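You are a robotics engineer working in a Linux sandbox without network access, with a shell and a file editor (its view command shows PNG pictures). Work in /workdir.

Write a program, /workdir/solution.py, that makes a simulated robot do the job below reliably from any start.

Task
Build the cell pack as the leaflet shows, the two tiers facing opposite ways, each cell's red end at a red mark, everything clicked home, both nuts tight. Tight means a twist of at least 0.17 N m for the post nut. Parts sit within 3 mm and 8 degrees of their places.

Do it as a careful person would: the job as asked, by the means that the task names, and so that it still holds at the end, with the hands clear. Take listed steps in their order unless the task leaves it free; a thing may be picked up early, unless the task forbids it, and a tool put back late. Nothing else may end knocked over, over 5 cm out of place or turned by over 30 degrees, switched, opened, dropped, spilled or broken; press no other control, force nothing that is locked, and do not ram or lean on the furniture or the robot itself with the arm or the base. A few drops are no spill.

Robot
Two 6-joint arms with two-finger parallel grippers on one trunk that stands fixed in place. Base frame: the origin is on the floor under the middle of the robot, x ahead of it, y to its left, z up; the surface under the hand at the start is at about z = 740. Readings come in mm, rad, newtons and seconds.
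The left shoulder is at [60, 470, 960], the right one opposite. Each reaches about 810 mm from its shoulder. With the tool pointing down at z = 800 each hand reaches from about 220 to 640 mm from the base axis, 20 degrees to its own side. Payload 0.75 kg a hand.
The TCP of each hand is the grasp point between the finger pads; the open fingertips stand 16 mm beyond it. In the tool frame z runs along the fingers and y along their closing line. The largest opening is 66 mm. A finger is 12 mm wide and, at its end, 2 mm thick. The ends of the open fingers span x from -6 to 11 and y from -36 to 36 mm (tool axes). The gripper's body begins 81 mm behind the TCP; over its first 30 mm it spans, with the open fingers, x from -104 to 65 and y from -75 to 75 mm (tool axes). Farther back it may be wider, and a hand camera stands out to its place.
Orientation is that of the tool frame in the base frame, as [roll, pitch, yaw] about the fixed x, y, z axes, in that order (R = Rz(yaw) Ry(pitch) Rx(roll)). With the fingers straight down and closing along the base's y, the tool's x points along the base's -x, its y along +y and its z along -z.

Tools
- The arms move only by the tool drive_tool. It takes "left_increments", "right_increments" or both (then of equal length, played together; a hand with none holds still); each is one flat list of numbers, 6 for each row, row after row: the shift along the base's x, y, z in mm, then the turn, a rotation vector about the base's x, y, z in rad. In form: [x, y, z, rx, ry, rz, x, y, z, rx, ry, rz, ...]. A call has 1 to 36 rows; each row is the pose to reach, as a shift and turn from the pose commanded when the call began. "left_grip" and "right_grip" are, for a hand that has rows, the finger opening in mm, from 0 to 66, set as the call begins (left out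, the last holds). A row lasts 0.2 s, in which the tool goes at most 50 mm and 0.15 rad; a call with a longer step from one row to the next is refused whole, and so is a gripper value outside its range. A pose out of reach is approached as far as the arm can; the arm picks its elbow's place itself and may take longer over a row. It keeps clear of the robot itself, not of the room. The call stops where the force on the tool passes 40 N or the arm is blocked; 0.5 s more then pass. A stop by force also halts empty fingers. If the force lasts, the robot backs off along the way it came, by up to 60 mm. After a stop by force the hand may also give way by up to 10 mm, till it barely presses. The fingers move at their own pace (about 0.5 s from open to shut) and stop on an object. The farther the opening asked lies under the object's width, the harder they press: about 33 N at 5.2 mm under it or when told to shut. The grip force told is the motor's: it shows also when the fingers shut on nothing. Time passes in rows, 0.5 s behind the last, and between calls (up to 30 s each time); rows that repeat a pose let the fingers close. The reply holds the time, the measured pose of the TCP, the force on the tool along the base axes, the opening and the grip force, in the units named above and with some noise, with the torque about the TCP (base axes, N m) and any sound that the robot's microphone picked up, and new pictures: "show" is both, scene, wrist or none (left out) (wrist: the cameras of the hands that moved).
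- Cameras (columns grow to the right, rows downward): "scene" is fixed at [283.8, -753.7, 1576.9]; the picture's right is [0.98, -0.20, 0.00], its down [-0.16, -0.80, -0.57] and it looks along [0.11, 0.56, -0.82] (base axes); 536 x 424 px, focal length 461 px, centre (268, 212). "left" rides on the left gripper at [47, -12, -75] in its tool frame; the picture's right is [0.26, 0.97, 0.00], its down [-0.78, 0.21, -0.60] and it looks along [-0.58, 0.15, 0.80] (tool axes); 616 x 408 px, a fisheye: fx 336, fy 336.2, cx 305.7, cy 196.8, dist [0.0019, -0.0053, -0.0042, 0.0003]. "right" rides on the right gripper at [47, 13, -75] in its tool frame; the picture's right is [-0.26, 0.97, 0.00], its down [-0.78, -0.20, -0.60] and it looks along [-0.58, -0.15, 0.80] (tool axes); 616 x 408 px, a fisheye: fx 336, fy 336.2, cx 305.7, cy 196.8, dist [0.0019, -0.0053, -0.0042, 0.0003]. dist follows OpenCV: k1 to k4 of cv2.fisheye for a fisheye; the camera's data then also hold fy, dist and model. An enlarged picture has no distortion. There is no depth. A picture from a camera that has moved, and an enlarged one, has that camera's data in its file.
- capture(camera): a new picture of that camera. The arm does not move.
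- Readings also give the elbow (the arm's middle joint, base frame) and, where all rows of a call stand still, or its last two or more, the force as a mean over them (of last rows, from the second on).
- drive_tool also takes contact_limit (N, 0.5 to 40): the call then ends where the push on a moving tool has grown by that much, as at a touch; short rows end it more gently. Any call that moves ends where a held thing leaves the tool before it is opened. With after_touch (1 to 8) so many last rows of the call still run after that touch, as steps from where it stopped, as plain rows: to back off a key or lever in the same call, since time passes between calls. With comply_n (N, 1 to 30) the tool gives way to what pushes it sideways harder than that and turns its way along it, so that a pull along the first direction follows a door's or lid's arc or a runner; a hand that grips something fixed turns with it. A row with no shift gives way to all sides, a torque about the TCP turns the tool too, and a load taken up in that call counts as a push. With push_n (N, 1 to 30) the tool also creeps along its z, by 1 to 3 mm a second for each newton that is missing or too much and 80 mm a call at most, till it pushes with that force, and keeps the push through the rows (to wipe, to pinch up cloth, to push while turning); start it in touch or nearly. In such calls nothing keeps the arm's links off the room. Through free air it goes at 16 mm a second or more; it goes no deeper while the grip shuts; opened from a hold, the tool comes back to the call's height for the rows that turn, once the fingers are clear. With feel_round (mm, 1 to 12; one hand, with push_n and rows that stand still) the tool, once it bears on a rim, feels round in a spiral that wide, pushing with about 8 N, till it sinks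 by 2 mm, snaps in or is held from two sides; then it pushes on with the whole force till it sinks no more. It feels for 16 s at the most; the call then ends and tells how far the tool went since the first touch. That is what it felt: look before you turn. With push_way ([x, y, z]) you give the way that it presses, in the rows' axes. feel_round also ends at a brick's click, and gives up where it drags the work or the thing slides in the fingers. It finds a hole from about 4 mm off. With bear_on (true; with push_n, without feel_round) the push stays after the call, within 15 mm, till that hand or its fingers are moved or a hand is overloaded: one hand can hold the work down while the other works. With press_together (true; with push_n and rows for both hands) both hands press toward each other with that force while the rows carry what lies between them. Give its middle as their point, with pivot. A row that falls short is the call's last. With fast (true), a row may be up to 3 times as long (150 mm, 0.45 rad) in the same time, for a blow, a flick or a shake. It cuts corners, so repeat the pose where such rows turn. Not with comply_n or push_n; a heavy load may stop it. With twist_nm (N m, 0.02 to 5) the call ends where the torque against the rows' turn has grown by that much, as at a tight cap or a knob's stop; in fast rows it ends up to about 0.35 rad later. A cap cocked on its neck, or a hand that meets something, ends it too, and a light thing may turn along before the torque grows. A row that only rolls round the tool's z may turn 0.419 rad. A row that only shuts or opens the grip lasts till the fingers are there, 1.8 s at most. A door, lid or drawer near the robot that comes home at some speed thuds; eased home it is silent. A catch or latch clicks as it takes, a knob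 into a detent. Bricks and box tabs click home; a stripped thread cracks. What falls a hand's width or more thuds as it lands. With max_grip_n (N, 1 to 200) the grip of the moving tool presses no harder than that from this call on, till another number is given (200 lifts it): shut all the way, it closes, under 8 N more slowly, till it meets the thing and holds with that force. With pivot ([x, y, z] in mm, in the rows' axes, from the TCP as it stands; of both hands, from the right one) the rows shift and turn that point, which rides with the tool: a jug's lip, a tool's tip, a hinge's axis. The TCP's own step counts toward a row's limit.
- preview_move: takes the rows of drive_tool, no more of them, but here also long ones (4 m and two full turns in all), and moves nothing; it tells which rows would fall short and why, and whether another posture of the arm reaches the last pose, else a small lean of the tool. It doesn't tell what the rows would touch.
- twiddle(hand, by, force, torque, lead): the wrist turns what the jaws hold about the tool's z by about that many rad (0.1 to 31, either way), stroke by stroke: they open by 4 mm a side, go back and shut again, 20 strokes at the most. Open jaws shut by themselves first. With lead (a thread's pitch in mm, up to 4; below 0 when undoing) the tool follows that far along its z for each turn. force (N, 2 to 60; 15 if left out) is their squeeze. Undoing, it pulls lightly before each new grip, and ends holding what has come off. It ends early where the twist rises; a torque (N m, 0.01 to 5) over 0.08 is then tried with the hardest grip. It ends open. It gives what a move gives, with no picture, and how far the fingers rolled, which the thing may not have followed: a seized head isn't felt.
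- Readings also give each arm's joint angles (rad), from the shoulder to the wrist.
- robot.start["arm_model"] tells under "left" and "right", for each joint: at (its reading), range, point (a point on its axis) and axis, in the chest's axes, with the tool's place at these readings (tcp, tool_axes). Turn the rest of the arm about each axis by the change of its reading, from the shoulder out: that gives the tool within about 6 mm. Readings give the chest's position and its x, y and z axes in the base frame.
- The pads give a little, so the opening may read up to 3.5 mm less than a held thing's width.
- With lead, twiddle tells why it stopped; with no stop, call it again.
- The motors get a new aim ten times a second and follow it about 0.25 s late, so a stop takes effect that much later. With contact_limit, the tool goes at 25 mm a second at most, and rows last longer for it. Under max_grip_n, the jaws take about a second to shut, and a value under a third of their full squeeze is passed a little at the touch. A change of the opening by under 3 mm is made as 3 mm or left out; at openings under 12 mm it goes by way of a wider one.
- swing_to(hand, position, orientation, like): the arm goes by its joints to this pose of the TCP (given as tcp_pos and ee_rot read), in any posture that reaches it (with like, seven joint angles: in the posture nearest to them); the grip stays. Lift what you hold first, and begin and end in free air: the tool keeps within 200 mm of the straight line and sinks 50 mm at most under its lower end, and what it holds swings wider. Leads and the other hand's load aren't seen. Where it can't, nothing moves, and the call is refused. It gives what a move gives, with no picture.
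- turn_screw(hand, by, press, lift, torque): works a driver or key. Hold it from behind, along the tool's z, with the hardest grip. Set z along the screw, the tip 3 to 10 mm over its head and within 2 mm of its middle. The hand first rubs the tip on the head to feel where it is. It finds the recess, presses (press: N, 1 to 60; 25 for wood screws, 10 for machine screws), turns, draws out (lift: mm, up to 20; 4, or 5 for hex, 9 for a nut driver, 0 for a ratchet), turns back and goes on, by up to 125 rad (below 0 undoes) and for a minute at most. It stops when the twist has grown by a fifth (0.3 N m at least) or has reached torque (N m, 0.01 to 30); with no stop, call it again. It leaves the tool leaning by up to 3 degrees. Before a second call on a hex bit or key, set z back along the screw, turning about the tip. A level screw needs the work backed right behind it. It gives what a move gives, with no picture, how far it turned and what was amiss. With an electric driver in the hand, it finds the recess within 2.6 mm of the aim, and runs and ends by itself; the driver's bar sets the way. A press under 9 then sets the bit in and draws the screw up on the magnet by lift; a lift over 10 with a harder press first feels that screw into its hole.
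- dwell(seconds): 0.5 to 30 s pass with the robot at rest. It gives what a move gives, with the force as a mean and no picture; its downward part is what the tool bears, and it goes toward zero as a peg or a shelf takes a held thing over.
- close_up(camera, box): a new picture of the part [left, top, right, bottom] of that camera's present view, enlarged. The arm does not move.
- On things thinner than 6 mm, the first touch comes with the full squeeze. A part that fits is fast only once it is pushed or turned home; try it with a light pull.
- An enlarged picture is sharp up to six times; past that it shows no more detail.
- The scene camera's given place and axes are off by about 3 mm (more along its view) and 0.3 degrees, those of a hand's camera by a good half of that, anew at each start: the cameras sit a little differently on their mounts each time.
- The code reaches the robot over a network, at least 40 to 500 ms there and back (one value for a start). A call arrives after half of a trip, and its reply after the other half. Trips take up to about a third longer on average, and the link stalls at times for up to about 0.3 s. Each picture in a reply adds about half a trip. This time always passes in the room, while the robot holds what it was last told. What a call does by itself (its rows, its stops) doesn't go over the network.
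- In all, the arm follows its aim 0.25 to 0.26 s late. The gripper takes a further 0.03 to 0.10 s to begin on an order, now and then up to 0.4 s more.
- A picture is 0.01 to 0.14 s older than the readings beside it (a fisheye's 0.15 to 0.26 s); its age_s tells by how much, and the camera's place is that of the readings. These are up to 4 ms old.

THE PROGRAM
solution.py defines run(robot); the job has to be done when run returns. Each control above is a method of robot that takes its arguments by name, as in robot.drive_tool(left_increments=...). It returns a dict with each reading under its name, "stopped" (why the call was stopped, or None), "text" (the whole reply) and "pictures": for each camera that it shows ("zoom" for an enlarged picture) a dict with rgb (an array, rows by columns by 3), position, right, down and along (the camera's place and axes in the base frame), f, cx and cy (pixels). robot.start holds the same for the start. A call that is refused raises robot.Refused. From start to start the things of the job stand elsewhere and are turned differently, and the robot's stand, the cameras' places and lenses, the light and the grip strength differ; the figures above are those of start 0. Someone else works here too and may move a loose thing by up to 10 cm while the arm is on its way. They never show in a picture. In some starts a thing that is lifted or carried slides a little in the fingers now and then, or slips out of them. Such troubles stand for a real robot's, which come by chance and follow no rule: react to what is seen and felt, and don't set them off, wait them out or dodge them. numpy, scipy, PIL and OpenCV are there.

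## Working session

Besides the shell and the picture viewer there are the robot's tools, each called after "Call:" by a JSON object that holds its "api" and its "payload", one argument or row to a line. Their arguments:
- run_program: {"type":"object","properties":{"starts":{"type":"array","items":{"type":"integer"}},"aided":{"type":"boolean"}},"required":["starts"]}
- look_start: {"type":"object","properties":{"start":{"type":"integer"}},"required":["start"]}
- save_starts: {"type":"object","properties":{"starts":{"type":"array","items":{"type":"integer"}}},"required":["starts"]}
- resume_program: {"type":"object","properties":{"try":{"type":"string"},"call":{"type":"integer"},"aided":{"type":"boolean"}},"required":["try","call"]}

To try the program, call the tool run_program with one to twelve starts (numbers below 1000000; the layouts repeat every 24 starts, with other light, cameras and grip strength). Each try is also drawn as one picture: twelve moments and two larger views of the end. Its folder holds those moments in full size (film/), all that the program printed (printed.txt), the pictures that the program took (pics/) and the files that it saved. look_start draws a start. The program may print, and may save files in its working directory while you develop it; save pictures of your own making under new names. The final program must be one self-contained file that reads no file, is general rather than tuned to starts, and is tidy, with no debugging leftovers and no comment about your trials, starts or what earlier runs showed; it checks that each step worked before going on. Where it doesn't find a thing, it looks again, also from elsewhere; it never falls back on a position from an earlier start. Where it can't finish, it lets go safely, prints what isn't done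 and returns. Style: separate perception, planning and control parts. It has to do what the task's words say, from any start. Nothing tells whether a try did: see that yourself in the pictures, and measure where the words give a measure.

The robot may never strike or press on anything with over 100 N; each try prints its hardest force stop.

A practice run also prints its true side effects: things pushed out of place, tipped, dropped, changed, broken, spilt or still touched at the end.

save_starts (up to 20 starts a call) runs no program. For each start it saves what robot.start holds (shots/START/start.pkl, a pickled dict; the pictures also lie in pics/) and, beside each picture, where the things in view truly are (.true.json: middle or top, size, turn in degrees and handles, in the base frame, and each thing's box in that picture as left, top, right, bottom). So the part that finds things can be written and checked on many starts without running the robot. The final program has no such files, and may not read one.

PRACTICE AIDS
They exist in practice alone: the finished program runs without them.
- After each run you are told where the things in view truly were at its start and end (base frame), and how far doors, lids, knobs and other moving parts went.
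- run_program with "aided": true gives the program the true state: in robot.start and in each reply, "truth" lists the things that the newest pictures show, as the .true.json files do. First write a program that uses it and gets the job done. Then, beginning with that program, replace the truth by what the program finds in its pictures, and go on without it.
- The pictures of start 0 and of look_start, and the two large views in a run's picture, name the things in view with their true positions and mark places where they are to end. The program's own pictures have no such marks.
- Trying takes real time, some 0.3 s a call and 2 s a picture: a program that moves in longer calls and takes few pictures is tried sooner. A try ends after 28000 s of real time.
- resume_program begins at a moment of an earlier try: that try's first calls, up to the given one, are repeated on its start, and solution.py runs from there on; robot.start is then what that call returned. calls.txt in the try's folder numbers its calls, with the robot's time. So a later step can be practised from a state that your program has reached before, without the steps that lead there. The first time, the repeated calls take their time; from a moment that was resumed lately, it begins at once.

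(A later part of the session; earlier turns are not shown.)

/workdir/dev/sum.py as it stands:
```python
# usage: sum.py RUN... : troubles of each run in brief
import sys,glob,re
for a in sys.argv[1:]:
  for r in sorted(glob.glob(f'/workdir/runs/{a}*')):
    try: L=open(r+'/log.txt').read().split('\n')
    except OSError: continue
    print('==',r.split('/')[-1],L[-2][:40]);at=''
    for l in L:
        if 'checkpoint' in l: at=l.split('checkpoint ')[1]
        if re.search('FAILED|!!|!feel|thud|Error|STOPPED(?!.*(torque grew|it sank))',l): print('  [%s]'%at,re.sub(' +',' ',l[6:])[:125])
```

Call:
{"api": "run_program", "payload": {
  "starts": [0,1,2,4,6,8,10,19]
}}

```text
start 0: the program ran to its end; ended at 2457 s after 1356 calls; force stops 11, the hardest at 40 N; side effects: none; picture: runs/041_start0/film.png
truly, at the start (base frame, mm): pack base middle [520.0, -122.0, 782.0], turned -91.0 degrees; upper cell holder middle [527.0, 148.0, 761.0], turned 89.0 degrees; fuse deck middle [519.0, -392.0, 767.0], turned -91.0 degrees; lithium cell middle [333.0, 23.0, 759.0], turned 10.0 degrees; lithium cell middle [442.0, 91.0, 759.0], turned 15.0 degrees; lithium cell middle [377.0, 131.0, 759.0], turned 89.0 degrees; lithium cell middle [266.0, 127.0, 749.0], turned 0.0 degrees; lithium cell middle [334.0, 272.0, 759.0], turned 149.0 degrees; lithium cell middle [427.0, 278.0, 759.0], turned -144.0 degrees; lithium cell middle [308.0, -295.0, 759.0], turned -87.0 degrees; lithium cell middle [370.0, -332.0, 759.0], turned -91.0 degrees; lithium cell middle [255.0, -393.0, 749.0], turned 32.0 degrees; lithium cell middle [369.0, -408.0, 759.0], turned -91.0 degrees; lithium cell middle [441.0, -463.0, 759.0], turned 166.0 degrees; lithium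 cell middle [291.0, -506.0, 749.0], turned 177.0 degrees; post nut middle [401.0, -210.0, 758.0], turned 174.0 degrees
truly, at the end (base frame, mm): pack base middle [475.0, -1.0, 782.0], turned -92.0 degrees; upper cell holder middle [477.0, -2.0, 791.0], turned 88.0 degrees; fuse deck middle [477.0, -2.0, 812.0], turned -92.0 degrees; post nut middle [481.0, 98.0, 816.0], turned 51.0 degrees; post nut middle [475.0, -100.0, 816.0], turned -169.0 degrees; yellow blade fuse middle [478.0, 17.0, 827.0], turned 88.0 degrees; green blade fuse middle [477.0, -20.0, 828.0], turned 88.0 degrees; fuse hood middle [477.0, -2.0, 828.0], turned 88.0 degrees; arming link middle [448.0, -57.0, 825.0], turned 88.0 degrees; purple t-shirt middle [604.0, -691.0, 786.0], its own corners (two of the hem, then the upper outer ends) [[702.0, -734.0, 742.0], [670.0, -715.0, 741.0], [700.0, -652.0, 771.0], [700.0, -665.0, 744.0]], the middle of its top edge [545.0, -670.0, 819.0], 12% lying open
Trouble: the fingers did not get hold of the cell.
Trouble: the green fuse is not home.
Trouble: the green fuse is not home.
Trouble: the green fuse is not home.
built

start 1: the program ran to its end; ended at 334 s after 165 calls; force stops 0; side effects: none; picture: runs/041_start1/film.png
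truly, at the start (base frame, mm): pack base middle [527.0, 53.0, 782.0], turned -89.0 degrees; upper cell holder middle [525.0, 323.0, 761.0], turned 91.0 degrees; fuse deck middle [534.0, -217.0, 767.0], turned -89.0 degrees; lithium cell middle [346.0, 184.0, 759.0], turned -116.0 degrees; lithium cell middle [287.0, 288.0, 749.0], turned 152.0 degrees; lithium cell middle [445.0, 235.0, 759.0], turned 7.0 degrees; lithium cell middle [443.0, 354.0, 759.0], turned -7.0 degrees; lithium cell middle [374.0, 378.0, 759.0], turned 91.0 degrees; lithium cell middle [373.0, 416.0, 759.0], turned 91.0 degrees; lithium cell middle [383.0, -124.0, 759.0], turned 91.0 degrees; lithium cell middle [274.0, -161.0, 749.0], turned -44.0 degrees; lithium cell middle [384.0, -200.0, 759.0], turned -89.0 degrees; lithium cell middle [307.0, -259.0, 755.0], turned 86.0 degrees; lithium cell middle [455.0, -225.0, 759.0], turned -13.0 degrees; lithium cell middle [381.0, -437.0, 749.0], turned -120.0 degrees; post nut middle [306.0, 33.0, 751.0], turned 90.0 degrees
truly, at the end (base frame, mm): pack base middle [459.0, 34.0, 782.0], turned -89.0 degrees; upper cell holder middle [525.0, 323.0, 761.0], turned 91.0 degrees; fuse deck middle [534.0, -217.0, 767.0], turned -89.0 degrees; lithium cell middle [346.0, 184.0, 759.0], turned -116.0 degrees; lithium cell middle [287.0, 288.0, 749.0], turned 152.0 degrees; lithium cell middle [445.0, 235.0, 759.0], turned 7.0 degrees; lithium cell middle [443.0, 354.0, 759.0], turned -7.0 degrees; lithium cell middle [374.0, 378.0, 759.0], turned 91.0 degrees; lithium cell middle [373.0, 415.0, 759.0], turned 91.0 degrees; lithium cell middle [383.0, -124.0, 759.0], turned 91.0 degrees; lithium cell middle [274.0, -161.0, 749.0], turned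 -44.0 degrees; lithium cell middle [384.0, -200.0, 759.0], turned -89.0 degrees; lithium cell middle [307.0, -259.0, 755.0], turned 86.0 degrees; lithium cell middle [455.0, -225.0, 759.0], turned -13.0 degrees; lithium cell middle [381.0, -437.0, 749.0], turned -120.0 degrees; post nut middle [306.0, 33.0, 751.0], turned 90.0 degrees
Trouble: the cell slipped out of the fingers.
Trouble: the cell slipped out of the fingers.
Trouble: the cell slipped out of the fingers.
Trouble: the cell slipped out of the fingers.
Trouble: the cell slipped out of the fingers.
Trouble: the cell slipped out of the fingers.
gave up at lower cell 6

start 2: the program ran to its end; ended at 2258 s after 1341 calls; force stops 7, the hardest at 40 N; side effects: none; picture: runs/041_start2/film.png
truly, at the start (base frame, mm): pack base middle [526.0, -103.0, 782.0], turned -89.0 degrees; upper cell holder middle [523.0, 167.0, 761.0], turned 91.0 degrees; fuse deck middle [534.0, -373.0, 767.0], turned -89.0 degrees; lithium cell middle [425.0, 45.0, 759.0], turned -16.0 degrees; lithium cell middle [281.0, 53.0, 749.0], turned -7.0 degrees; lithium cell middle [256.0, 145.0, 749.0], turned 170.0 degrees; lithium cell middle [373.0, 184.0, 759.0], turned -89.0 degrees; lithium cell middle [372.0, 222.0, 759.0], turned 91.0 degrees; lithium cell middle [328.0, 279.0, 759.0], turned 144.0 degrees; lithium cell middle [382.0, -280.0, 759.0], turned 91.0 degrees; lithium cell middle [270.0, -315.0, 749.0], turned -165.0 degrees; lithium cell middle [389.0, -318.0, 759.0], turned -89.0 degrees; lithium cell middle [291.0, -352.0, 749.0], turned -55.0 degrees; lithium cell middle [385.0, -432.0, 759.0], turned 91.0 degrees; lithium cell middle [363.0, -500.0, 759.0], turned -77.0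 degrees; post nut middle [420.0, -180.0, 758.0], turned -148.0 degrees
truly, at the end (base frame, mm): pack base middle [494.0, -5.0, 782.0], turned -90.0 degrees; upper cell holder middle [497.0, -4.0, 791.0], turned 90.0 degrees; fuse deck middle [497.0, -6.0, 812.0], turned -89.0 degrees; lithium cell middle [498.0, -79.0, 769.0], turned -90.0 degrees; post nut middle [497.0, 94.0, 816.0], turned -128.0 degrees; post nut middle [498.0, -104.0, 816.0], turned -168.0 degrees; yellow blade fuse middle [497.0, 13.0, 828.0], turned 91.0 degrees; green blade fuse middle [497.0, -25.0, 827.0], turned 91.0 degrees; fuse hood middle [497.0, -6.0, 828.0], turned -89.0 degrees; arming link middle [469.0, -62.0, 825.0], turned 91.0 degrees; purple t-shirt middle [604.0, -691.0, 786.0], its own corners (two of the hem, then the upper outer ends) [[702.0, -733.0, 742.0], [670.0, -715.0, 741.0], [701.0, -651.0, 771.0], [700.0, -665.0, 744.0]], the middle of its top edge [546.0, -669.0, 819.0], 12% lying open
Trouble: the yellow fuse is not home.
Trouble: the cover does not sit in its place.
Trouble: the plug does not sit in its place.
built

start 4: the program ran to its end; ended at 2031 s after 1329 calls; force stops 12, the hardest at 40 N; side effects: none; picture: runs/041_start4/film.png
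truly, at the start (base frame, mm): pack base middle [527.0, -54.0, 782.0], turned -91.0 degrees; upper cell holder middle [534.0, 216.0, 761.0], turned 89.0 degrees; fuse deck middle [526.0, -324.0, 767.0], turned -91.0 degrees; lithium cell middle [279.0, 171.0, 749.0], turned -160.0 degrees; lithium cell middle [304.0, 97.0, 755.0], turned -84.0 degrees; lithium cell middle [384.0, 199.0, 759.0], turned 89.0 degrees; lithium cell middle [384.0, 237.0, 759.0], turned -91.0 degrees; lithium cell middle [304.0, 312.0, 755.0], turned 87.0 degrees; lithium cell middle [393.0, 347.0, 759.0], turned -168.0 degrees; lithium cell middle [377.0, -227.0, 759.0], turned 89.0 degrees; lithium cell middle [376.0, -265.0, 759.0], turned -91.0 degrees; lithium cell middle [376.0, -303.0, 759.0], turned -91.0 degrees; lithium cell middle [282.0, -310.0, 749.0], turned 162.0 degrees; lithium cell middle [375.0, -379.0, 759.0], turned 89.0 degrees; lithium cell middle [308.0, -443.0, 758.0], turned -86.0 degrees; post nut middle [337.0, -116.0, 758.0], turned 18.0 degrees
truly, at the end (base frame, mm): pack base middle [474.0, 8.0, 782.0], turned -92.0 degrees; upper cell holder middle [476.0, 8.0, 791.0], turned 88.0 degrees; fuse deck middle [476.0, 8.0, 812.0], turned -92.0 degrees; post nut middle [480.0, 107.0, 816.0], turned 92.0 degrees; post nut middle [473.0, -91.0, 816.0], turned -42.0 degrees; yellow blade fuse middle [476.0, 27.0, 827.0], turned 88.0 degrees; green blade fuse middle [475.0, -11.0, 828.0], turned 88.0 degrees; fuse hood middle [476.0, 8.0, 828.0], turned -92.0 degrees; arming link middle [446.0, -47.0, 825.0], turned 88.0 degrees; purple t-shirt middle [604.0, -641.0, 786.0], its own corners (two of the hem, then the upper outer ends) [[702.0, -684.0,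 742.0], [670.0, -665.0, 741.0], [700.0, -602.0, 771.0], [700.0, -615.0, 744.0]], the middle of its top edge [545.0, -620.0, 819.0], 12% lying open
Trouble: the fingers did not get hold of the cell.
Trouble: the fingers did not get hold of the cell.
Trouble: the green fuse is not home.
Trouble: the green fuse is not home.
Trouble: the green fuse is not home.
built

start 6: the program ran to its end; ended at 809 s after 492 calls; force stops 0; side effects: none; picture: runs/041_start6/film.png
truly, at the start (base frame, mm): pack base middle [571.0, 54.0, 782.0], turned -91.0 degrees; upper cell holder middle [576.0, 323.0, 761.0], turned 89.0 degrees; fuse deck middle [571.0, -216.0, 767.0], turned -91.0 degrees; lithium cell middle [345.0, 181.0, 749.0], turned -15.0 degrees; lithium cell middle [426.0, 268.0, 759.0], turned -91.0 degrees; lithium cell middle [354.0, 299.0, 749.0], turned 0.0 degrees; lithium cell middle [427.0, 344.0, 759.0], turned -91.0 degrees; lithium cell middle [500.0, 374.0, 759.0], turned -171.0 degrees; lithium cell middle [382.0, 430.0, 759.0], turned 18.0 degrees; lithium cell middle [303.0, -45.0, 749.0], turned -42.0 degrees; lithium cell middle [421.0, -158.0, 759.0], turned -91.0 degrees; lithium cell middle [336.0, -168.0, 749.0], turned 172.0 degrees; lithium cell middle [338.0, -287.0, 749.0], turned -22.0 degrees; lithium cell middle [420.0, -272.0, 759.0], turned 89.0 degrees; lithium cell middle [420.0, -310.0, 759.0], turned -91.0 degrees; post nut middle [333.0, 29.0, 748.0], turned 104.0 degrees
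truly, at the end (base frame, mm): pack base middle [467.0, 23.0, 782.0], turned -90.0 degrees; upper cell holder middle [469.0, 24.0, 791.0], turned 90.0 degrees; fuse deck middle [571.0, -217.0, 767.0], turned -91.0 degrees; lithium cell middle [345.0, 181.0, 749.0], turned -15.0 degrees; lithium cell middle [470.0, 97.0, 792.0], turned 90.0 degrees; lithium cell middle [470.0, 70.0, 792.0], turned 90.0 degrees; lithium cell middle [303.0, -45.0, 749.0], turned -42.0 degrees; lithium cell middle [421.0, -158.0, 759.0], turned -91.0 degrees; lithium cell middle [362.0, -126.0, 759.0], turned -61.0 degrees; lithium cell middle [470.0, -51.0, 769.0], turned -90.0 degrees; post nut middle [333.0, 29.0, 748.0], turned 104.0 degrees; post nut middle [348.0, -16.0, 748.0], turned -80.0 degrees; yellow blade fuse middle [369.0, 83.0, 754.0], turned 22.0 degrees; green blade fuse middle [327.0, -90.0, 744.0], turned -41.0 degrees; fuse hood middle [327.0, 391.0, 750.0], turned 90.0 degrees; arming link middle [393.0, 195.0, 755.0], turned 39.0 degrees
Trouble: the cell slipped out of the fingers.
Trouble: the cell slipped out of the fingers.
Trouble: the cell slipped out of the fingers.
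Trouble: the cell slipped out of the fingers.
Trouble: the cell slipped out of the fingers.
Trouble: the cell slipped out of the fingers.
gave up at upper cell 1

start 8: the program ran to its end; ended at 1068 s after 583 calls; force stops 0; side effects: none; picture: runs/041_start8/film.png
truly, at the start (base frame, mm): pack base middle [531.0, -44.0, 782.0], turned -90.0 degrees; upper cell holder middle [535.0, 226.0, 761.0], turned 90.0 degrees; fuse deck middle [534.0, -314.0, 767.0], turned -90.0 degrees; lithium cell middle [384.0, 131.0, 759.0], turned -90.0 degrees; lithium cell middle [359.0, 169.0, 759.0], turned -93.0 degrees; lithium cell middle [385.0, 207.0, 759.0], turned 90.0 degrees; lithium cell middle [454.0, 287.0, 759.0], turned -3.0 degrees; lithium cell middle [385.0, 283.0, 759.0], turned 90.0 degrees; lithium cell middle [289.0, 337.0, 749.0], turned 135.0 degrees; lithium cell middle [384.0, -219.0, 759.0], turned 90.0 degrees; lithium cell middle [384.0, -257.0, 759.0], turned -90.0 degrees; lithium cell middle [296.0, -322.0, 754.0], turned 118.0 degrees; lithium cell middle [384.0, -333.0, 759.0], turned -90.0 degrees; lithium cell middle [460.0, -368.0, 759.0], turned -11.0 degrees; lithium cell middle [401.0, -437.0, 759.0], turned 40.0 degrees; post nut middle [400.0, -71.0, 758.0], turned 27.0 degrees
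truly, at the end (base frame, mm): pack base middle [490.0, 5.0, 782.0], turned -90.0 degrees; upper cell holder middle [492.0, 5.0, 791.0], turned 90.0 degrees; fuse deck middle [534.0, -314.0, 767.0], turned -90.0 degrees; lithium cell middle [492.0, -42.0, 792.0], turned 91.0 degrees; lithium cell middle [492.0, 51.0, 792.0], turned 90.0 degrees; lithium cell middle [492.0, 78.0, 792.0], turned 91.0 degrees; lithium cell middle [493.0, -69.0, 792.0], turned -90.0 degrees; lithium cell middle [460.0, -368.0, 759.0], turned -11.0 degrees; lithium cell middle [400.0, -437.0, 759.0], turned 40.0 degrees; post nut middle [400.0, -71.0, 758.0], turned 27.0 degrees; post nut middle [391.0, -163.0, 758.0], turned -171.0 degrees; yellow blade fuse middle [292.0, 75.0, 744.0], turned -30.0 degrees; green blade fuse middle [317.0, -264.0, 751.0], turned 144.0 degrees; fuse hood middle [307.0, -162.0, 756.0], turned 92.0 degrees; arming link middle [396.0, 34.0, 755.0], turned -161.0 degrees; cell pack board middle [489.0, -44.0, 751.0], turned -90.0 degrees
Trouble: no hand can get at the cell.
Trouble: no hand can get at the cell.
Trouble: no hand can get at the cell.
Trouble: no hand can get at the cell.
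Trouble: no hand can get at the cell.
Trouble: no hand can get at the cell.
gave up at upper cell 3

start 10: the program ran to its end; ended at 2982 s after 1670 calls; force stops 0; side effects: none; picture: runs/041_start10/film.png
truly, at the start (base frame, mm): pack base middle [562.0, 50.0, 782.0], turned -90.0 degrees; upper cell holder middle [565.0, 320.0, 761.0], turned 90.0 degrees; fuse deck middle [565.0, -220.0, 767.0], turned -90.0 degrees; lithium cell middle [367.0, 181.0, 759.0], turned 174.0 degrees; lithium cell middle [424.0, 232.0, 759.0], turned -8.0 degrees; lithium cell middle [332.0, 264.0, 749.0], turned 12.0 degrees; lithium cell middle [492.0, 306.0, 759.0], turned -7.0 degrees; lithium cell middle [415.0, 377.0, 759.0], turned 90.0 degrees; lithium cell middle [467.0, 506.0, 749.0], turned -95.0 degrees; lithium cell middle [415.0, -125.0, 759.0], turned 90.0 degrees; lithium cell middle [318.0, -191.0, 749.0], turned 179.0 degrees; lithium cell middle [415.0, -201.0, 759.0], turned -90.0 degrees; lithium cell middle [415.0, -239.0, 759.0], turned -90.0 degrees; lithium cell middle [485.0, -355.0, 758.0], turned 173.0 degrees; lithium cell middle [415.0, -315.0, 759.0], turned -90.0 degrees; post nut middle [374.0, -16.0, 758.0], turned -21.0 degrees
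truly, at the end (base frame, mm): pack base middle [454.0, 19.0, 782.0], turned -93.0 degrees; upper cell holder middle [456.0, 19.0, 791.0], turned 88.0 degrees; fuse deck middle [456.0, 18.0, 812.0], turned -93.0 degrees; lithium cell middle [460.0, 92.0, 769.0], turned -92.0 degrees; lithium cell middle [454.0, -55.0, 769.0], turned -92.0 degrees; post nut middle [453.0, -80.0, 816.0], turned -112.0 degrees; yellow blade fuse middle [322.0, 80.0, 769.0], turned 90.0 degrees; green blade fuse middle [146.0, 113.0, 50.0], turned 116.0 degrees; fuse hood middle [332.0, 62.0, 756.0], turned -72.0 degrees; arming link middle [485.0, 206.0, 755.0], turned 151.0 degrees; purple t-shirt middle [654.0, -541.0, 786.0], its own corners (two of the hem, then the upper outer ends) [[752.0, -583.0, 742.0], [720.0, -565.0, 741.0], [751.0, -501.0, 771.0], [750.0, -515.0, 744.0]], the middle of its top edge [595.0, -519.0, 819.0], 12% lying open
Trouble: the yellow fuse is not where it was.
Trouble: the fingers did not get hold of the cell.
Trouble: no yellow fuse is to be seen.
Trouble: no yellow fuse is to be seen.
Trouble: no yellow fuse is to be seen.
Trouble: no yellow fuse is to be seen.
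Trouble: no yellow fuse is to be seen.
Trouble: no yellow fuse is to be seen.
gave up at yellow fuse

start 19: the program ran to its end; ended at 2597 s after 1526 calls; force stops 13, the hardest at 40 N; side effects: none; picture: runs/041_start19/film.png
truly, at the start (base frame, mm): pack base middle [527.0, -32.0, 782.0], turned -89.0 degrees; upper cell holder middle [527.0, 238.0, 761.0], turned 91.0 degrees; fuse deck middle [533.0, -302.0, 767.0], turned -89.0 degrees; lithium cell middle [386.0, 102.0, 759.0], turned -179.0 degrees; lithium cell middle [454.0, 165.0, 759.0], turned 5.0 degrees; lithium cell middle [377.0, 217.0, 759.0], turned 91.0 degrees; lithium cell middle [254.0, 297.0, 749.0], turned 155.0 degrees; lithium cell middle [437.0, 251.0, 759.0], turned -176.0 degrees; lithium cell middle [376.0, 331.0, 759.0], turned 91.0 degrees; lithium cell middle [409.0, -208.0, 759.0], turned 94.0 degrees; lithium cell middle [262.0, -162.0, 749.0], turned 140.0 degrees; lithium cell middle [382.0, -285.0, 759.0], turned -89.0 degrees; lithium cell middle [270.0, -407.0, 749.0], turned 33.0 degrees; lithium cell middle [443.0, -341.0, 759.0], turned 12.0 degrees; lithium cell middle [384.0, -399.0, 759.0], turned -89.0 degrees; post nut middle [312.0, -125.0, 751.0], turned -78.0 degrees
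truly, at the end (base frame, mm): pack base middle [478.0, -13.0, 782.0], turned -94.0 degrees; upper cell holder middle [480.0, -14.0, 791.0], turned 86.0 degrees; fuse deck middle [480.0, -14.0, 812.0], turned -94.0 degrees; post nut middle [474.0, -112.0, 816.0], turned -42.0 degrees; post nut middle [488.0, 86.0, 816.0], turned -114.0 degrees; yellow blade fuse middle [482.0, 5.0, 828.0], turned 86.0 degrees; green blade fuse middle [479.0, -34.0, 828.0], turned 86.0 degrees; fuse hood middle [480.0, -14.0, 828.0], turned -94.0 degrees; arming link middle [448.0, -68.0, 825.0], turned 86.0 degrees; purple t-shirt middle [604.0, -641.0, 786.0], its own corners (two of the hem, then the upper outer ends) [[702.0, -684.0, 742.0], [670.0, -665.0, 741.0], [700.0, -602.0, 771.0], [700.0, -615.0, 744.0]], the middle of its top edge [545.0, -620.0, 819.0], 12% lying open
Trouble: the fingers did not get hold of the cell.
Trouble: the nut keeps lying otherwise than planned.
Trouble: the yellow fuse is not home.
Trouble: the yellow fuse is not home.
Trouble: the yellow fuse is not home.
Trouble: the green fuse is not home.
built
```

```bash
cd /workdir; python3 dev/sum.py 041 | cut -c1-150
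```

```text
== 041_start0  2457 c1356 == checkpoint away
  [] c57 !! survey 0
  [] c84 !! survey 1
  [upper cell 5] c526 FAILED the fingers did not get hold of the cell
  [fuse deck] c750 STOPPED drive_tool stopped in row 2 (left hand): the force on the tool passed its limit at 40 N (the readings are from a
  [fuse deck] c751 !feel [ 0.38 -1.16 -1.49 -1.31 -0.35 -3.82]
  [yellow fuse] c1062 STOPPED drive_tool stopped in row 4 (left hand): the force on the tool passed its limit at 40 N (the readings are from 
  [yellow fuse] c1080 STOPPED drive_tool stopped in row 5 (left hand): the force on the tool passed its limit at 40 N (the readings are from 
  [yellow fuse] c1097 STOPPED drive_tool stopped in row 5 (left hand): the force on the tool passed its limit at 40 N (the readings are from 
  [yellow fuse] c1105 FAILED the green fuse is not home
  [yellow fuse] c1120 STOPPED drive_tool stopped in row 3 (left hand): the force on the tool passed its limit at 40 N (the readings are from 
  [yellow fuse] c1136 STOPPED drive_tool stopped in row 5 (left hand): the force on the tool passed its limit at 40 N (the readings are from 
  [yellow fuse] c1155 STOPPED drive_tool stopped in row 4 (left hand): the force on the tool passed its limit at 40 N (the readings are from 
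  [yellow fuse] c1163 FAILED the green fuse is not home
  [yellow fuse] c1179 STOPPED drive_tool stopped in row 5 (left hand): the force on the tool passed its limit at 40 N (the readings are from 
  [yellow fuse] c1197 STOPPED drive_tool stopped in row 5 (left hand): the force on the tool passed its limit at 40 N (the readings are from 
  [yellow fuse] c1213 STOPPED drive_tool stopped in row 5 (left hand): the force on the tool passed its limit at 40 N (the readings are from 
  [yellow fuse] c1221 FAILED the green fuse is not home
  [yellow fuse] c1236 STOPPED drive_tool stopped in row 5 (left hand): the force on the tool passed its limit at 40 N (the readings are from 
== 041_start1   334 c165 FAILED the cell slipped out o
  [] c55 !! survey 0
  [near] c160 STOPPED drive_tool stopped in row 4 (left hand): the held thing left the tool; the commanded pose is now the measured on
  [near] c160 FAILED the cell slipped out of the fingers
  [near] c161 FAILED the cell slipped out of the fingers
  [near] c162 FAILED the cell slipped out of the fingers
  [near] c163 FAILED the cell slipped out of the fingers
  [near] c164 FAILED the cell slipped out of the fingers
  [near] c165 FAILED the cell slipped out of the fingers
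== 041_start10  2982 c1670 FAILED no yellow fuse is to 
  [] c57 !! survey 0
  [] c84 !! survey 1
  [looked] c174 text ['heard: thud']
  [looked] c199 !! clarify yell(478 -30 754 y73 e21)
  [looked] c199 !! look_for yell(478 -30 754 y73 e21)
  [looked] c208 FAILED the yellow fuse is not where it was
  [upper cell 5] c570 FAILED the fingers did not get hold of the cell
  [right nut] c964 !! clarify yell(326 78 771 y90 e55)
  [right nut] c976 !! look_for yell(326 78 771 y90 e55)
  [right nut] c985 !! survey 2
  [right nut] c1017 !! survey 3
  [right nut] c1047 !! clarify yell(330 70 754 y34 e5)
  [right nut] c1059 !! look_for yell(330 70 754 y34 e5)
  [right nut] c1068 !! survey 4
  [right nut] c1094 !! survey 5
  [right nut] c1126 !! survey 6
  [right nut] c1153 FAILED no yellow fuse is to be seen
  [right nut] c1161 !! survey 7
  [right nut] c1189 !! survey 8
  [right nut] c1221 !! survey 9
  [right nut] c1247 FAILED no yellow fuse is to be seen
  [right nut] c1257 !! clarify yell(329 70 754 y91 e6)
  [right nut] c1269 !! look_for yell(329 70 754 y91 e6)
  [right nut] c1278 !! survey 10
  [right nut] c1304 !! survey 11
  [right nut] c1336 !! survey 12
  [right nut] c1363 FAILED no yellow fuse is to be seen
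  [right nut] c1371 !! survey 13
  [right nut] c1399 !! survey 14
  [right nut] c1431 !! survey 15
  [right nut] c1458 FAILED no yellow fuse is to be seen
  [right nut] c1468 !! clarify yell(330 69 754 y51 e6)
  [right nut] c1480 !! look_for yell(330 69 754 y51 e6)
  [right nut] c1489 !! survey 16
  [right nut] c1515 !! survey 17
  [right nut] c1547 !! survey 18
  [right nut] c1574 FAILED no yellow fuse is to be seen
  [right nut] c1582 !! survey 19
  [right nut] c1610 !! survey 20
  [right nut] c1642 !! survey 21
  [right nut] c1670 FAILED no yellow fuse is to be seen
== 041_start19  2597 c1526 == checkpoint away
  [] c55 !! survey 0
  [] c81 !! survey 1
  [upper cell 5] c503 FAILED the fingers did not get hold of the cell
  [fuse deck] c670 !! clarify nut(305 -125 752 y180 e20)
  [left nut] c822 !! clarify nut(305 -125 753 y176 e20)
  [left nut] c830 !! clarify nut(305 -124 753 y-133 e20)
  [left nut] c843 !! clarify nut(305 -125 753 y-127 e20)
  [left nut] c851 !! clarify nut(305 -125 753 y-125 e20)
  [left nut] c859 !! clarify nut(305 -124 753 y-126 e20)
  [left nut] c867 FAILED the nut keeps lying otherwise than planned
  [left nut] c877 !! clarify nut(306 -125 753 y-131 e20)
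  [left nut] c885 !! clarify nut(305 -125 753 y-142 e20)
  [left nut] c943 STOPPED drive_tool stopped in row 2 (right hand): the force on the tool passed its limit at 40 N (the readings are from 
  [left nut] c944 !feel [ 2.11 0.82 -2.96 0.33 -0.64 -0.35]
  [right nut] c1068 !feel [ 0.35 -0.55 -3.87 -1.44 -4.43 0.74]
  [right nut] c1088 STOPPED drive_tool stopped in row 5 (left hand): the force on the tool passed its limit at 40 N (the readings are from 
  [right nut] c1105 STOPPED drive_tool stopped in row 5 (left hand): the force on the tool passed its limit at 40 N (the readings are from 
  [right nut] c1121 STOPPED drive_tool stopped in row 5 (left hand): the force on the tool passed its limit at 40 N (the readings are from 
  [right nut] c1129 FAILED the yellow fuse is not home
  [right nut] c1144 STOPPED drive_tool stopped in row 5 (left hand): the force on the tool passed its limit at 40 N (the readings are from 
  [right nut] c1180 STOPPED drive_tool stopped in row 3 (left hand): the force on the tool passed its limit at 40 N (the readings are from 
  [right nut] c1188 FAILED the yellow fuse is not home
  [right nut] c1204 STOPPED drive_tool stopped in row 3 (left hand): the force on the tool passed its limit at 40 N (the readings are from 
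  [right nut] c1221 STOPPED drive_tool stopped in row 3 (left hand): the force on the tool passed its limit at 40 N (the readings are from 
  [right nut] c1238 STOPPED drive_tool stopped in row 5 (left hand): the force on the tool passed its limit at 40 N (the readings are from 
  [right nut] c1246 FAILED the yellow fuse is not home
  [yellow fuse] c1336 STOPPED drive_tool stopped in row 5 (right hand): the force on the tool passed its limit at 40 N (the readings are from
  [yellow fuse] c1355 STOPPED drive_tool stopped in row 4 (right hand): the force on the tool passed its limit at 40 N (the readings are from
  [yellow fuse] c1373 STOPPED drive_tool stopped in row 3 (right hand): the force on the tool passed its limit at 40 N (the readings are from
  [yellow fuse] c1381 FAILED the green fuse is not home
  [yellow fuse] c1397 STOPPED drive_tool stopped in row 4 (right hand): the force on the tool passed its limit at 40 N (the readings are from
== 041_start2  2258 c1341 == checkpoint away
  [] c55 !! survey 0
  [] c81 !! survey 1
  [looked] c184 STOPPED drive_tool stopped in row 6 (right hand): the force on the tool passed its limit at 40 N (the readings are from 
  [right nut] c1007 STOPPED drive_tool stopped in row 2 (right hand): the force on the tool passed its limit at 40 N (the readings are from
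  [right nut] c1023 STOPPED drive_tool stopped in row 5 (right hand): the force on the tool passed its limit at 40 N (the readings are from
  [right nut] c1041 STOPPED drive_tool stopped in row 5 (right hand): the force on the tool passed its limit at 40 N (the readings are from
  [right nut] c1049 FAILED the yellow fuse is not home
  [right nut] c1065 STOPPED drive_tool stopped in row 4 (right hand): the force on the tool passed its limit at 40 N (the readings are from
  [green fuse] c1156 !feel [ 0.15 5.19 -4.48 1.15 -0.53 0.21]
  [green fuse] c1172 STOPPED drive_tool stopped in row 5 (right hand): the force on the tool passed its limit at 40 N (the readings are from
  [green fuse] c1181 FAILED the cover does not sit in its place
  [cover] c1274 STOPPED drive_tool stopped in row 5 (right hand): the force on the tool passed its limit at 40 N (the readings are from
  [cover] c1283 FAILED the plug does not sit in its place
== 041_start4  2030 c1329 == checkpoint away
  [] c55 !! survey 0
  [upper cell 5] c479 FAILED the fingers did not get hold of the cell
  [upper cell 3] c590 FAILED the fingers did not get hold of the cell
  [yellow fuse] c1007 STOPPED drive_tool stopped in row 3 (left hand): the force on the tool passed its limit at 40 N (the readings are from 
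  [yellow fuse] c1025 STOPPED drive_tool stopped in row 5 (left hand): the force on the tool passed its limit at 40 N (the readings are from 
  [yellow fuse] c1044 STOPPED drive_tool stopped in row 4 (left hand): the force on the tool passed its limit at 40 N (the readings are from 
  [yellow fuse] c1052 FAILED the green fuse is not home
  [yellow fuse] c1066 STOPPED drive_tool stopped in row 5 (left hand): the force on the tool passed its limit at 40 N (the readings are from 
  [yellow fuse] c1084 STOPPED drive_tool stopped in row 5 (left hand): the force on the tool passed its limit at 40 N (the readings are from 
  [yellow fuse] c1101 STOPPED drive_tool stopped in row 5 (left hand): the force on the tool passed its limit at 40 N (the readings are from 
  [yellow fuse] c1109 FAILED the green fuse is not home
  [yellow fuse] c1124 STOPPED drive_tool stopped in row 3 (left hand): the force on the tool passed its limit at 40 N (the readings are from 
  [yellow fuse] c1141 STOPPED drive_tool stopped in row 5 (left hand): the force on the tool passed its limit at 40 N (the readings are from 
  [yellow fuse] c1158 STOPPED drive_tool stopped in row 4 (left hand): the force on the tool passed its limit at 40 N (the readings are from 
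  [yellow fuse] c1166 FAILED the green fuse is not home
  [yellow fuse] c1181 STOPPED drive_tool stopped in row 4 (left hand): the force on the tool passed its limit at 40 N (the readings are from 
  [yellow fuse] c1198 STOPPED drive_tool stopped in row 5 (left hand): the force on the tool passed its limit at 40 N (the readings are from 
  [yellow fuse] c1216 STOPPED drive_tool stopped in row 4 (left hand): the force on the tool passed its limit at 40 N (the readings are from 
== 041_start6   809 c492 FAILED the cell slipped out o
  [] c55 !! survey 0
  [] c82 !! survey 1
  [upper cell 5] c487 STOPPED drive_tool stopped in row 17 (right hand): the held thing left the tool; the commanded pose is now the measured 
  [upper cell 5] c487 FAILED the cell slipped out of the fingers
  [upper cell 5] c488 FAILED the cell slipped out of the fingers
  [upper cell 5] c489 FAILED the cell slipped out of the fingers
  [upper cell 5] c490 FAILED the cell slipped out of the fingers
  [upper cell 5] c491 FAILED the cell slipped out of the fingers
  [upper cell 5] c492 FAILED the cell slipped out of the fingers
== 041_start8  1068 c583 FAILED no hand can get at the
  [] c55 !! survey 0
  [] c81 !! survey 1
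  [upper cell 2] c552 FAILED no hand can get at the cell
  [upper cell 2] c559 FAILED no hand can get at the cell
  [upper cell 2] c565 FAILED no hand can get at the cell
  [upper cell 2] c571 FAILED no hand can get at the cell
  [upper cell 2] c577 FAILED no hand can get at the cell
  [upper cell 2] c583 FAILED no hand can get at the cell
```

```bash
cd /workdir; awk '/checkpoint yellow fuse/{f=1} f' runs/041_start0/log.txt | cut -c1-170 | sed 's/  */ /g' | head -75
```

```text
 1851 c995 == checkpoint yellow fuse
 1851 c995 approach r gree(298 -63 744 y-134 e27) cost 3.59 tilts 9 8 w 28.80 40.80 to [ 418.9 -156. 754.45]
 1858 c999 measure green fuse 0.91 249 [ 0.87 0.32 6.13 13.19 -14.52 -1.92]
 1858 c999 seen [ 0.87 0.32 6.13 13.19 -14.52 -1.92] REPLAN
 1858 c999 approach r gree(299 -63 750 y-135 e27) cost 4.40 tilts 34 30 w 28.80 40.80 to [282. 91.1 744.45]
 1865 c1003 measure green fuse 0.92 283 [-0.1 -0.3 0.31 -0.01 0.8 0.39]
 1865 c1003 seen [ 0.13 -0.41 0.16 -0.18 0.28 -0.29] ok
 1870 c1005 grasp miss [ 0.21 1.74 1.64 0.66 0.14 -0.01] gap 27.80 32.70
 1878 c1011 held 0.91 204 [ 0.45 0.02 -0.27 0.06 -0.66 0.25]
 1883 c1013 sink 10.36 [-0.39 -0.65 -4.17] F [-2.3, -4.0, 7.0]
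 1886 c1015 released gree(282 100 745 y-180 e63) in pack [-202.04 88.96 -5.88 -70.4 69.01 70.2 ] gap 40.80
 1889 c1017 approach l gree(282 100 745 y-180 e63) cost 3.72 tilts 45 45 w 28.80 40.80 to green fuse
 1902 c1023 measure green fuse 0.95 210 [-0.02 0.8 0.6 -0.28 -0.12 -0.15]
 1902 c1023 seen [ 0.25 -1.47 0.58 0.13 -0.18 -0.04] ok
 1906 c1025 grasp miss [-0.62 -0.56 0.72 0.02 -0.22 -0.21] gap 27.80 32.90
 1918 c1031 held 0.98 60 [ 1.92 0.02 0.29 -0.44 2.16 -0.17]
 1920 c1032 pack True [-0.36 -0.97 -0.17 -0.12 0.09 -0.52] [481.76 -3.69 750.3 ]
 1924 c1035 held 1.00 78 [-0.49 0.15 0.85 0.72 1.46 0.27]
 1926 c1036 pack True [-0.34 -0.16 0.1 -0.01 0.2 0.06] [481.42 -3.85 750.4 ]
 1930 c1039 align 0.72 -> 0.33 in 3, above 1.3
 1932 c1040 sink 8.31 [ 0.12 0.56 -3.04] F [-3.6, 7.4, 6.4]
 1936 c1042 press 7 [-0.37 0.28 0.09] from [-0.04 0.16 3.27]
 1938 c1045 held 0.88 79 [-1.41 0.11 -0.1 0.13 -4.16 0.16]
 1938 c1045 enter green fuse 0.00 [5.55 5.56] 
 1948 c1050 press 25 [-2.75 -0.12 3.1 ] from [-0.06 -0.15 5.55]
 1949 c1051 released gree(479 -22 836 y89 e60) in pack [ -2.57 -19. 74.58 -0.97 0.94 0.3 ] gap 40.80
 1956 c1056 align 1.80 -> 1.17 in 2, above 7.5
 1958 c1057 sink 9.54 [ 0.44 -0.45 -4.06] F [-8.9, 16.5, 4.9]
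 1966 c1062 STOPPED drive_tool stopped in row 4 (left hand): the force on the tool passed its limit at 40 N (the readings are from after the 
 1968 c1063 press 30 [-0.38 -1.69 9.01] from [ 0.13 -0.9 5.48]
 1981 c1070 pack True [ 0.41 1.22 0.35 0.12 -0.55 0.21] [481.83 -2.64 750.75]
 1981 c1071 seated green fuse 0.97 134 [ 0.11 0.19 2.95 -0.83 -0.37 0.05]
 1988 c1074 align 1.01 -> 1.01 in 0, above 5.0
 1989 c1075 sink 7.00 [ 0.37 0.32 -2.44] F [-7.3, 11.9, 4.3]
 1998 c1080 STOPPED drive_tool stopped in row 5 (left hand): the force on the tool passed its limit at 40 N (the readings are from after the 
 2000 c1081 press 30 [ 0.14 -1.44 11.33] from [-0.08 0.06 4.57]
 2008 c1087 pack True [-0.02 0.3 0.28 0. -0.04 0.02] [481.81 -2.34 751.03]
 2008 c1088 seated green fuse 0.84 135 [ 0.14 0.44 2.75 -1.71 0.01 0.03]
 2014 c1091 align 0.70 -> 0.70 in 0, above 3.6
 2016 c1092 sink 5.65 [ 1.06 -0.49 -1.69] F [0.1, -1.4, 6.2]
 2025 c1097 STOPPED drive_tool stopped in row 5 (left hand): the force on the tool passed its limit at 40 N (the readings are from after the 
 2027 c1098 press 30 [ 0.12 -1.12 8.81] from [ 1.41 -0.33 3.96]
 2035 c1104 pack True [-0.24 0.27 -0.12 -0.02 0.05 0.05] [481.57 -2.07 750.91]
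 2035 c1105 seated green fuse 0.84 134 [ 0.14 0.46 2.07 -2.01 0.11 0.06]
 2035 c1105 FAILED the green fuse is not home
 2044 c1111 pack True [ 0.02 -0.07 -0.26 0.08 -0.07 -0.17] [481.59 -2.14 750.64]
 2051 c1114 align 1.18 -> 1.18 in 0, above 2.3
 2052 c1115 sink 4.30 [ 0.28 -0.39 -0.17] F [-4.1, 6.1, 5.3]
 2061 c1120 STOPPED drive_tool stopped in row 3 (left hand): the force on the tool passed its limit at 40 N (the readings are from after the 
 2062 c1121 press 30 [-0.56 -1. 7.85] from [0.16 0.4 4.14]
 2070 c1127 pack True [-0.63 0.48 0.2 -0.05 0.07 0.13] [480.96 -1.66 750.85]
 2070 c1128 seated green fuse 0.84 135 [ 0.12 0.36 2. -1.55 -0.11 0.05]
 2077 c1131 align 0.75 -> 0.75 in 0, above 5.0
 2078 c1132 sink 6.96 [-0.14 -0.23 -3.43] F [-2.7, 3.4, 5.1]
 2086 c1136 STOPPED drive_tool stopped in row 5 (left hand): the force on the tool passed its limit at 40 N (the readings are from after the 
 2087 c1137 press 26 [ 0.96 -0.48 8.89] from [ 0.64 -0.3 3.52]
 2096 c1143 pack True [-0.03 0.2 -0.11 -0. 0. -0.14] [480.94 -1.46 750.74]
 2096 c1144 seated green fuse 0.84 135 [ 0.11 0.42 1.85 -1.78 -0.14 0.04]
 2103 c1148 align 1.36 -> 0.89 in 1, above 6.3
 2105 c1149 sink 8.26 [-0.33 1.2 -4.66] F [-2.1, 2.7, 5.0]
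 2116 c1155 STOPPED drive_tool stopped in row 4 (left hand): the force on the tool passed its limit at 40 N (the readings are from after the 
 2117 c1156 press 34 [-1.17 0.43 7.84] from [-0.66 0.4 3.6 ]
 2125 c1162 pack True [-0.6 0.14 0.22 0.03 -0.05 0.09] [480.34 -1.32 750.95]
 2125 c1163 seated green fuse 0.84 135 [ 0.15 0.44 1.59 -1.86 -0.2 0.02]
 2125 c1163 FAILED the green fuse is not home
 2135 c1169 pack True [ 0.56 0.08 -0.22 0.01 0. -0.05] [480.9 -1.24 750.73]
 2141 c1172 align 0.91 -> 0.91 in 0, above 4.3
 2143 c1173 sink 6.25 [ 0.46 -0.17 -2.94] F [-2.7, 6.1, 4.5]
 2154 c1179 STOPPED drive_tool stopped in row 5 (left hand): the force on the tool passed its limit at 40 N (the readings are from after the 
 2155 c1180 press 34 [-0.64 1.04 6.61] from [0.85 0.11 3.31]
 2163 c1186 pack True [-0.89 0.48 0.17 -0.04 0.03 0.03] [480.01 -0.76 750.9 ]
 2163 c1187 seated green fuse 0.84 135 [ 0.15 0.48 1.25 -2.07 -0.15 0.06]
 2171 c1191 align 1.34 -> 0.56 in 1, above 6.2
 2173 c1192 sink 8.24 [ 0.59 -0.75 -5.41] F [1.3, -4.9, 6.1]
 2182 c1197 STOPPED drive_tool stopped in row 5 (left hand): the force on the tool passed its limit at 40 N (the readings are from after the 
```

```bash
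cd /workdir; cat dev/snaps.py; python3 dev/snaps.py 041 | cut -c1-400
```

```text
import sys,glob,re,collections
for r in sorted(glob.glob(f'/workdir/runs/{sys.argv[1]}*')):
    L=open(r+'/log.txt').read().split('\n');out=[];snap=False;f=None;last=None
    for l in L:
        if 'heard: snap' in l: snap=True
        m=re.search(r'  press (\d+) \[(.*)\]',l)
        if m and snap: f=m.group(1);snap=False
        if 'STOPPED' in l and 'force' in l: out.append('!')
        if 'checkpoint' in l:
            n=l.split('checkpoint ')[1]
            if f or snap: out.append(('' if 'cell' in n else n[0])+(f or '0'))
            f=None;snap=False
    print(r.split('/')[-1],' '.join(out))
041_start0 17 26 17 17 22 17 17 26 17 22 26 17 ! y25 ! ! ! ! ! ! ! ! ! ! c26 p25
041_start1 
041_start10 17 22 22 26 17 26 17 26 22 22 17 12
041_start19 22 26 17 17 17 26 22 34 22 17 22 22 ! ! ! ! ! ! ! ! ! y12 ! ! ! ! g26 c17 p25
041_start2 ! 22 22 22 22 22 17 12 17 26 12 17 17 ! ! ! ! y12 g25 ! c12 ! p30
041_start4 22 17 22 17 17 26 17 17 17 17 17 12 y15 ! ! ! ! ! ! ! ! ! ! ! ! c12 p20
041_start6 26 22 22 26 22 17 17 22
041_start8 22 17 22 30 22 26 17 12 30 17
```

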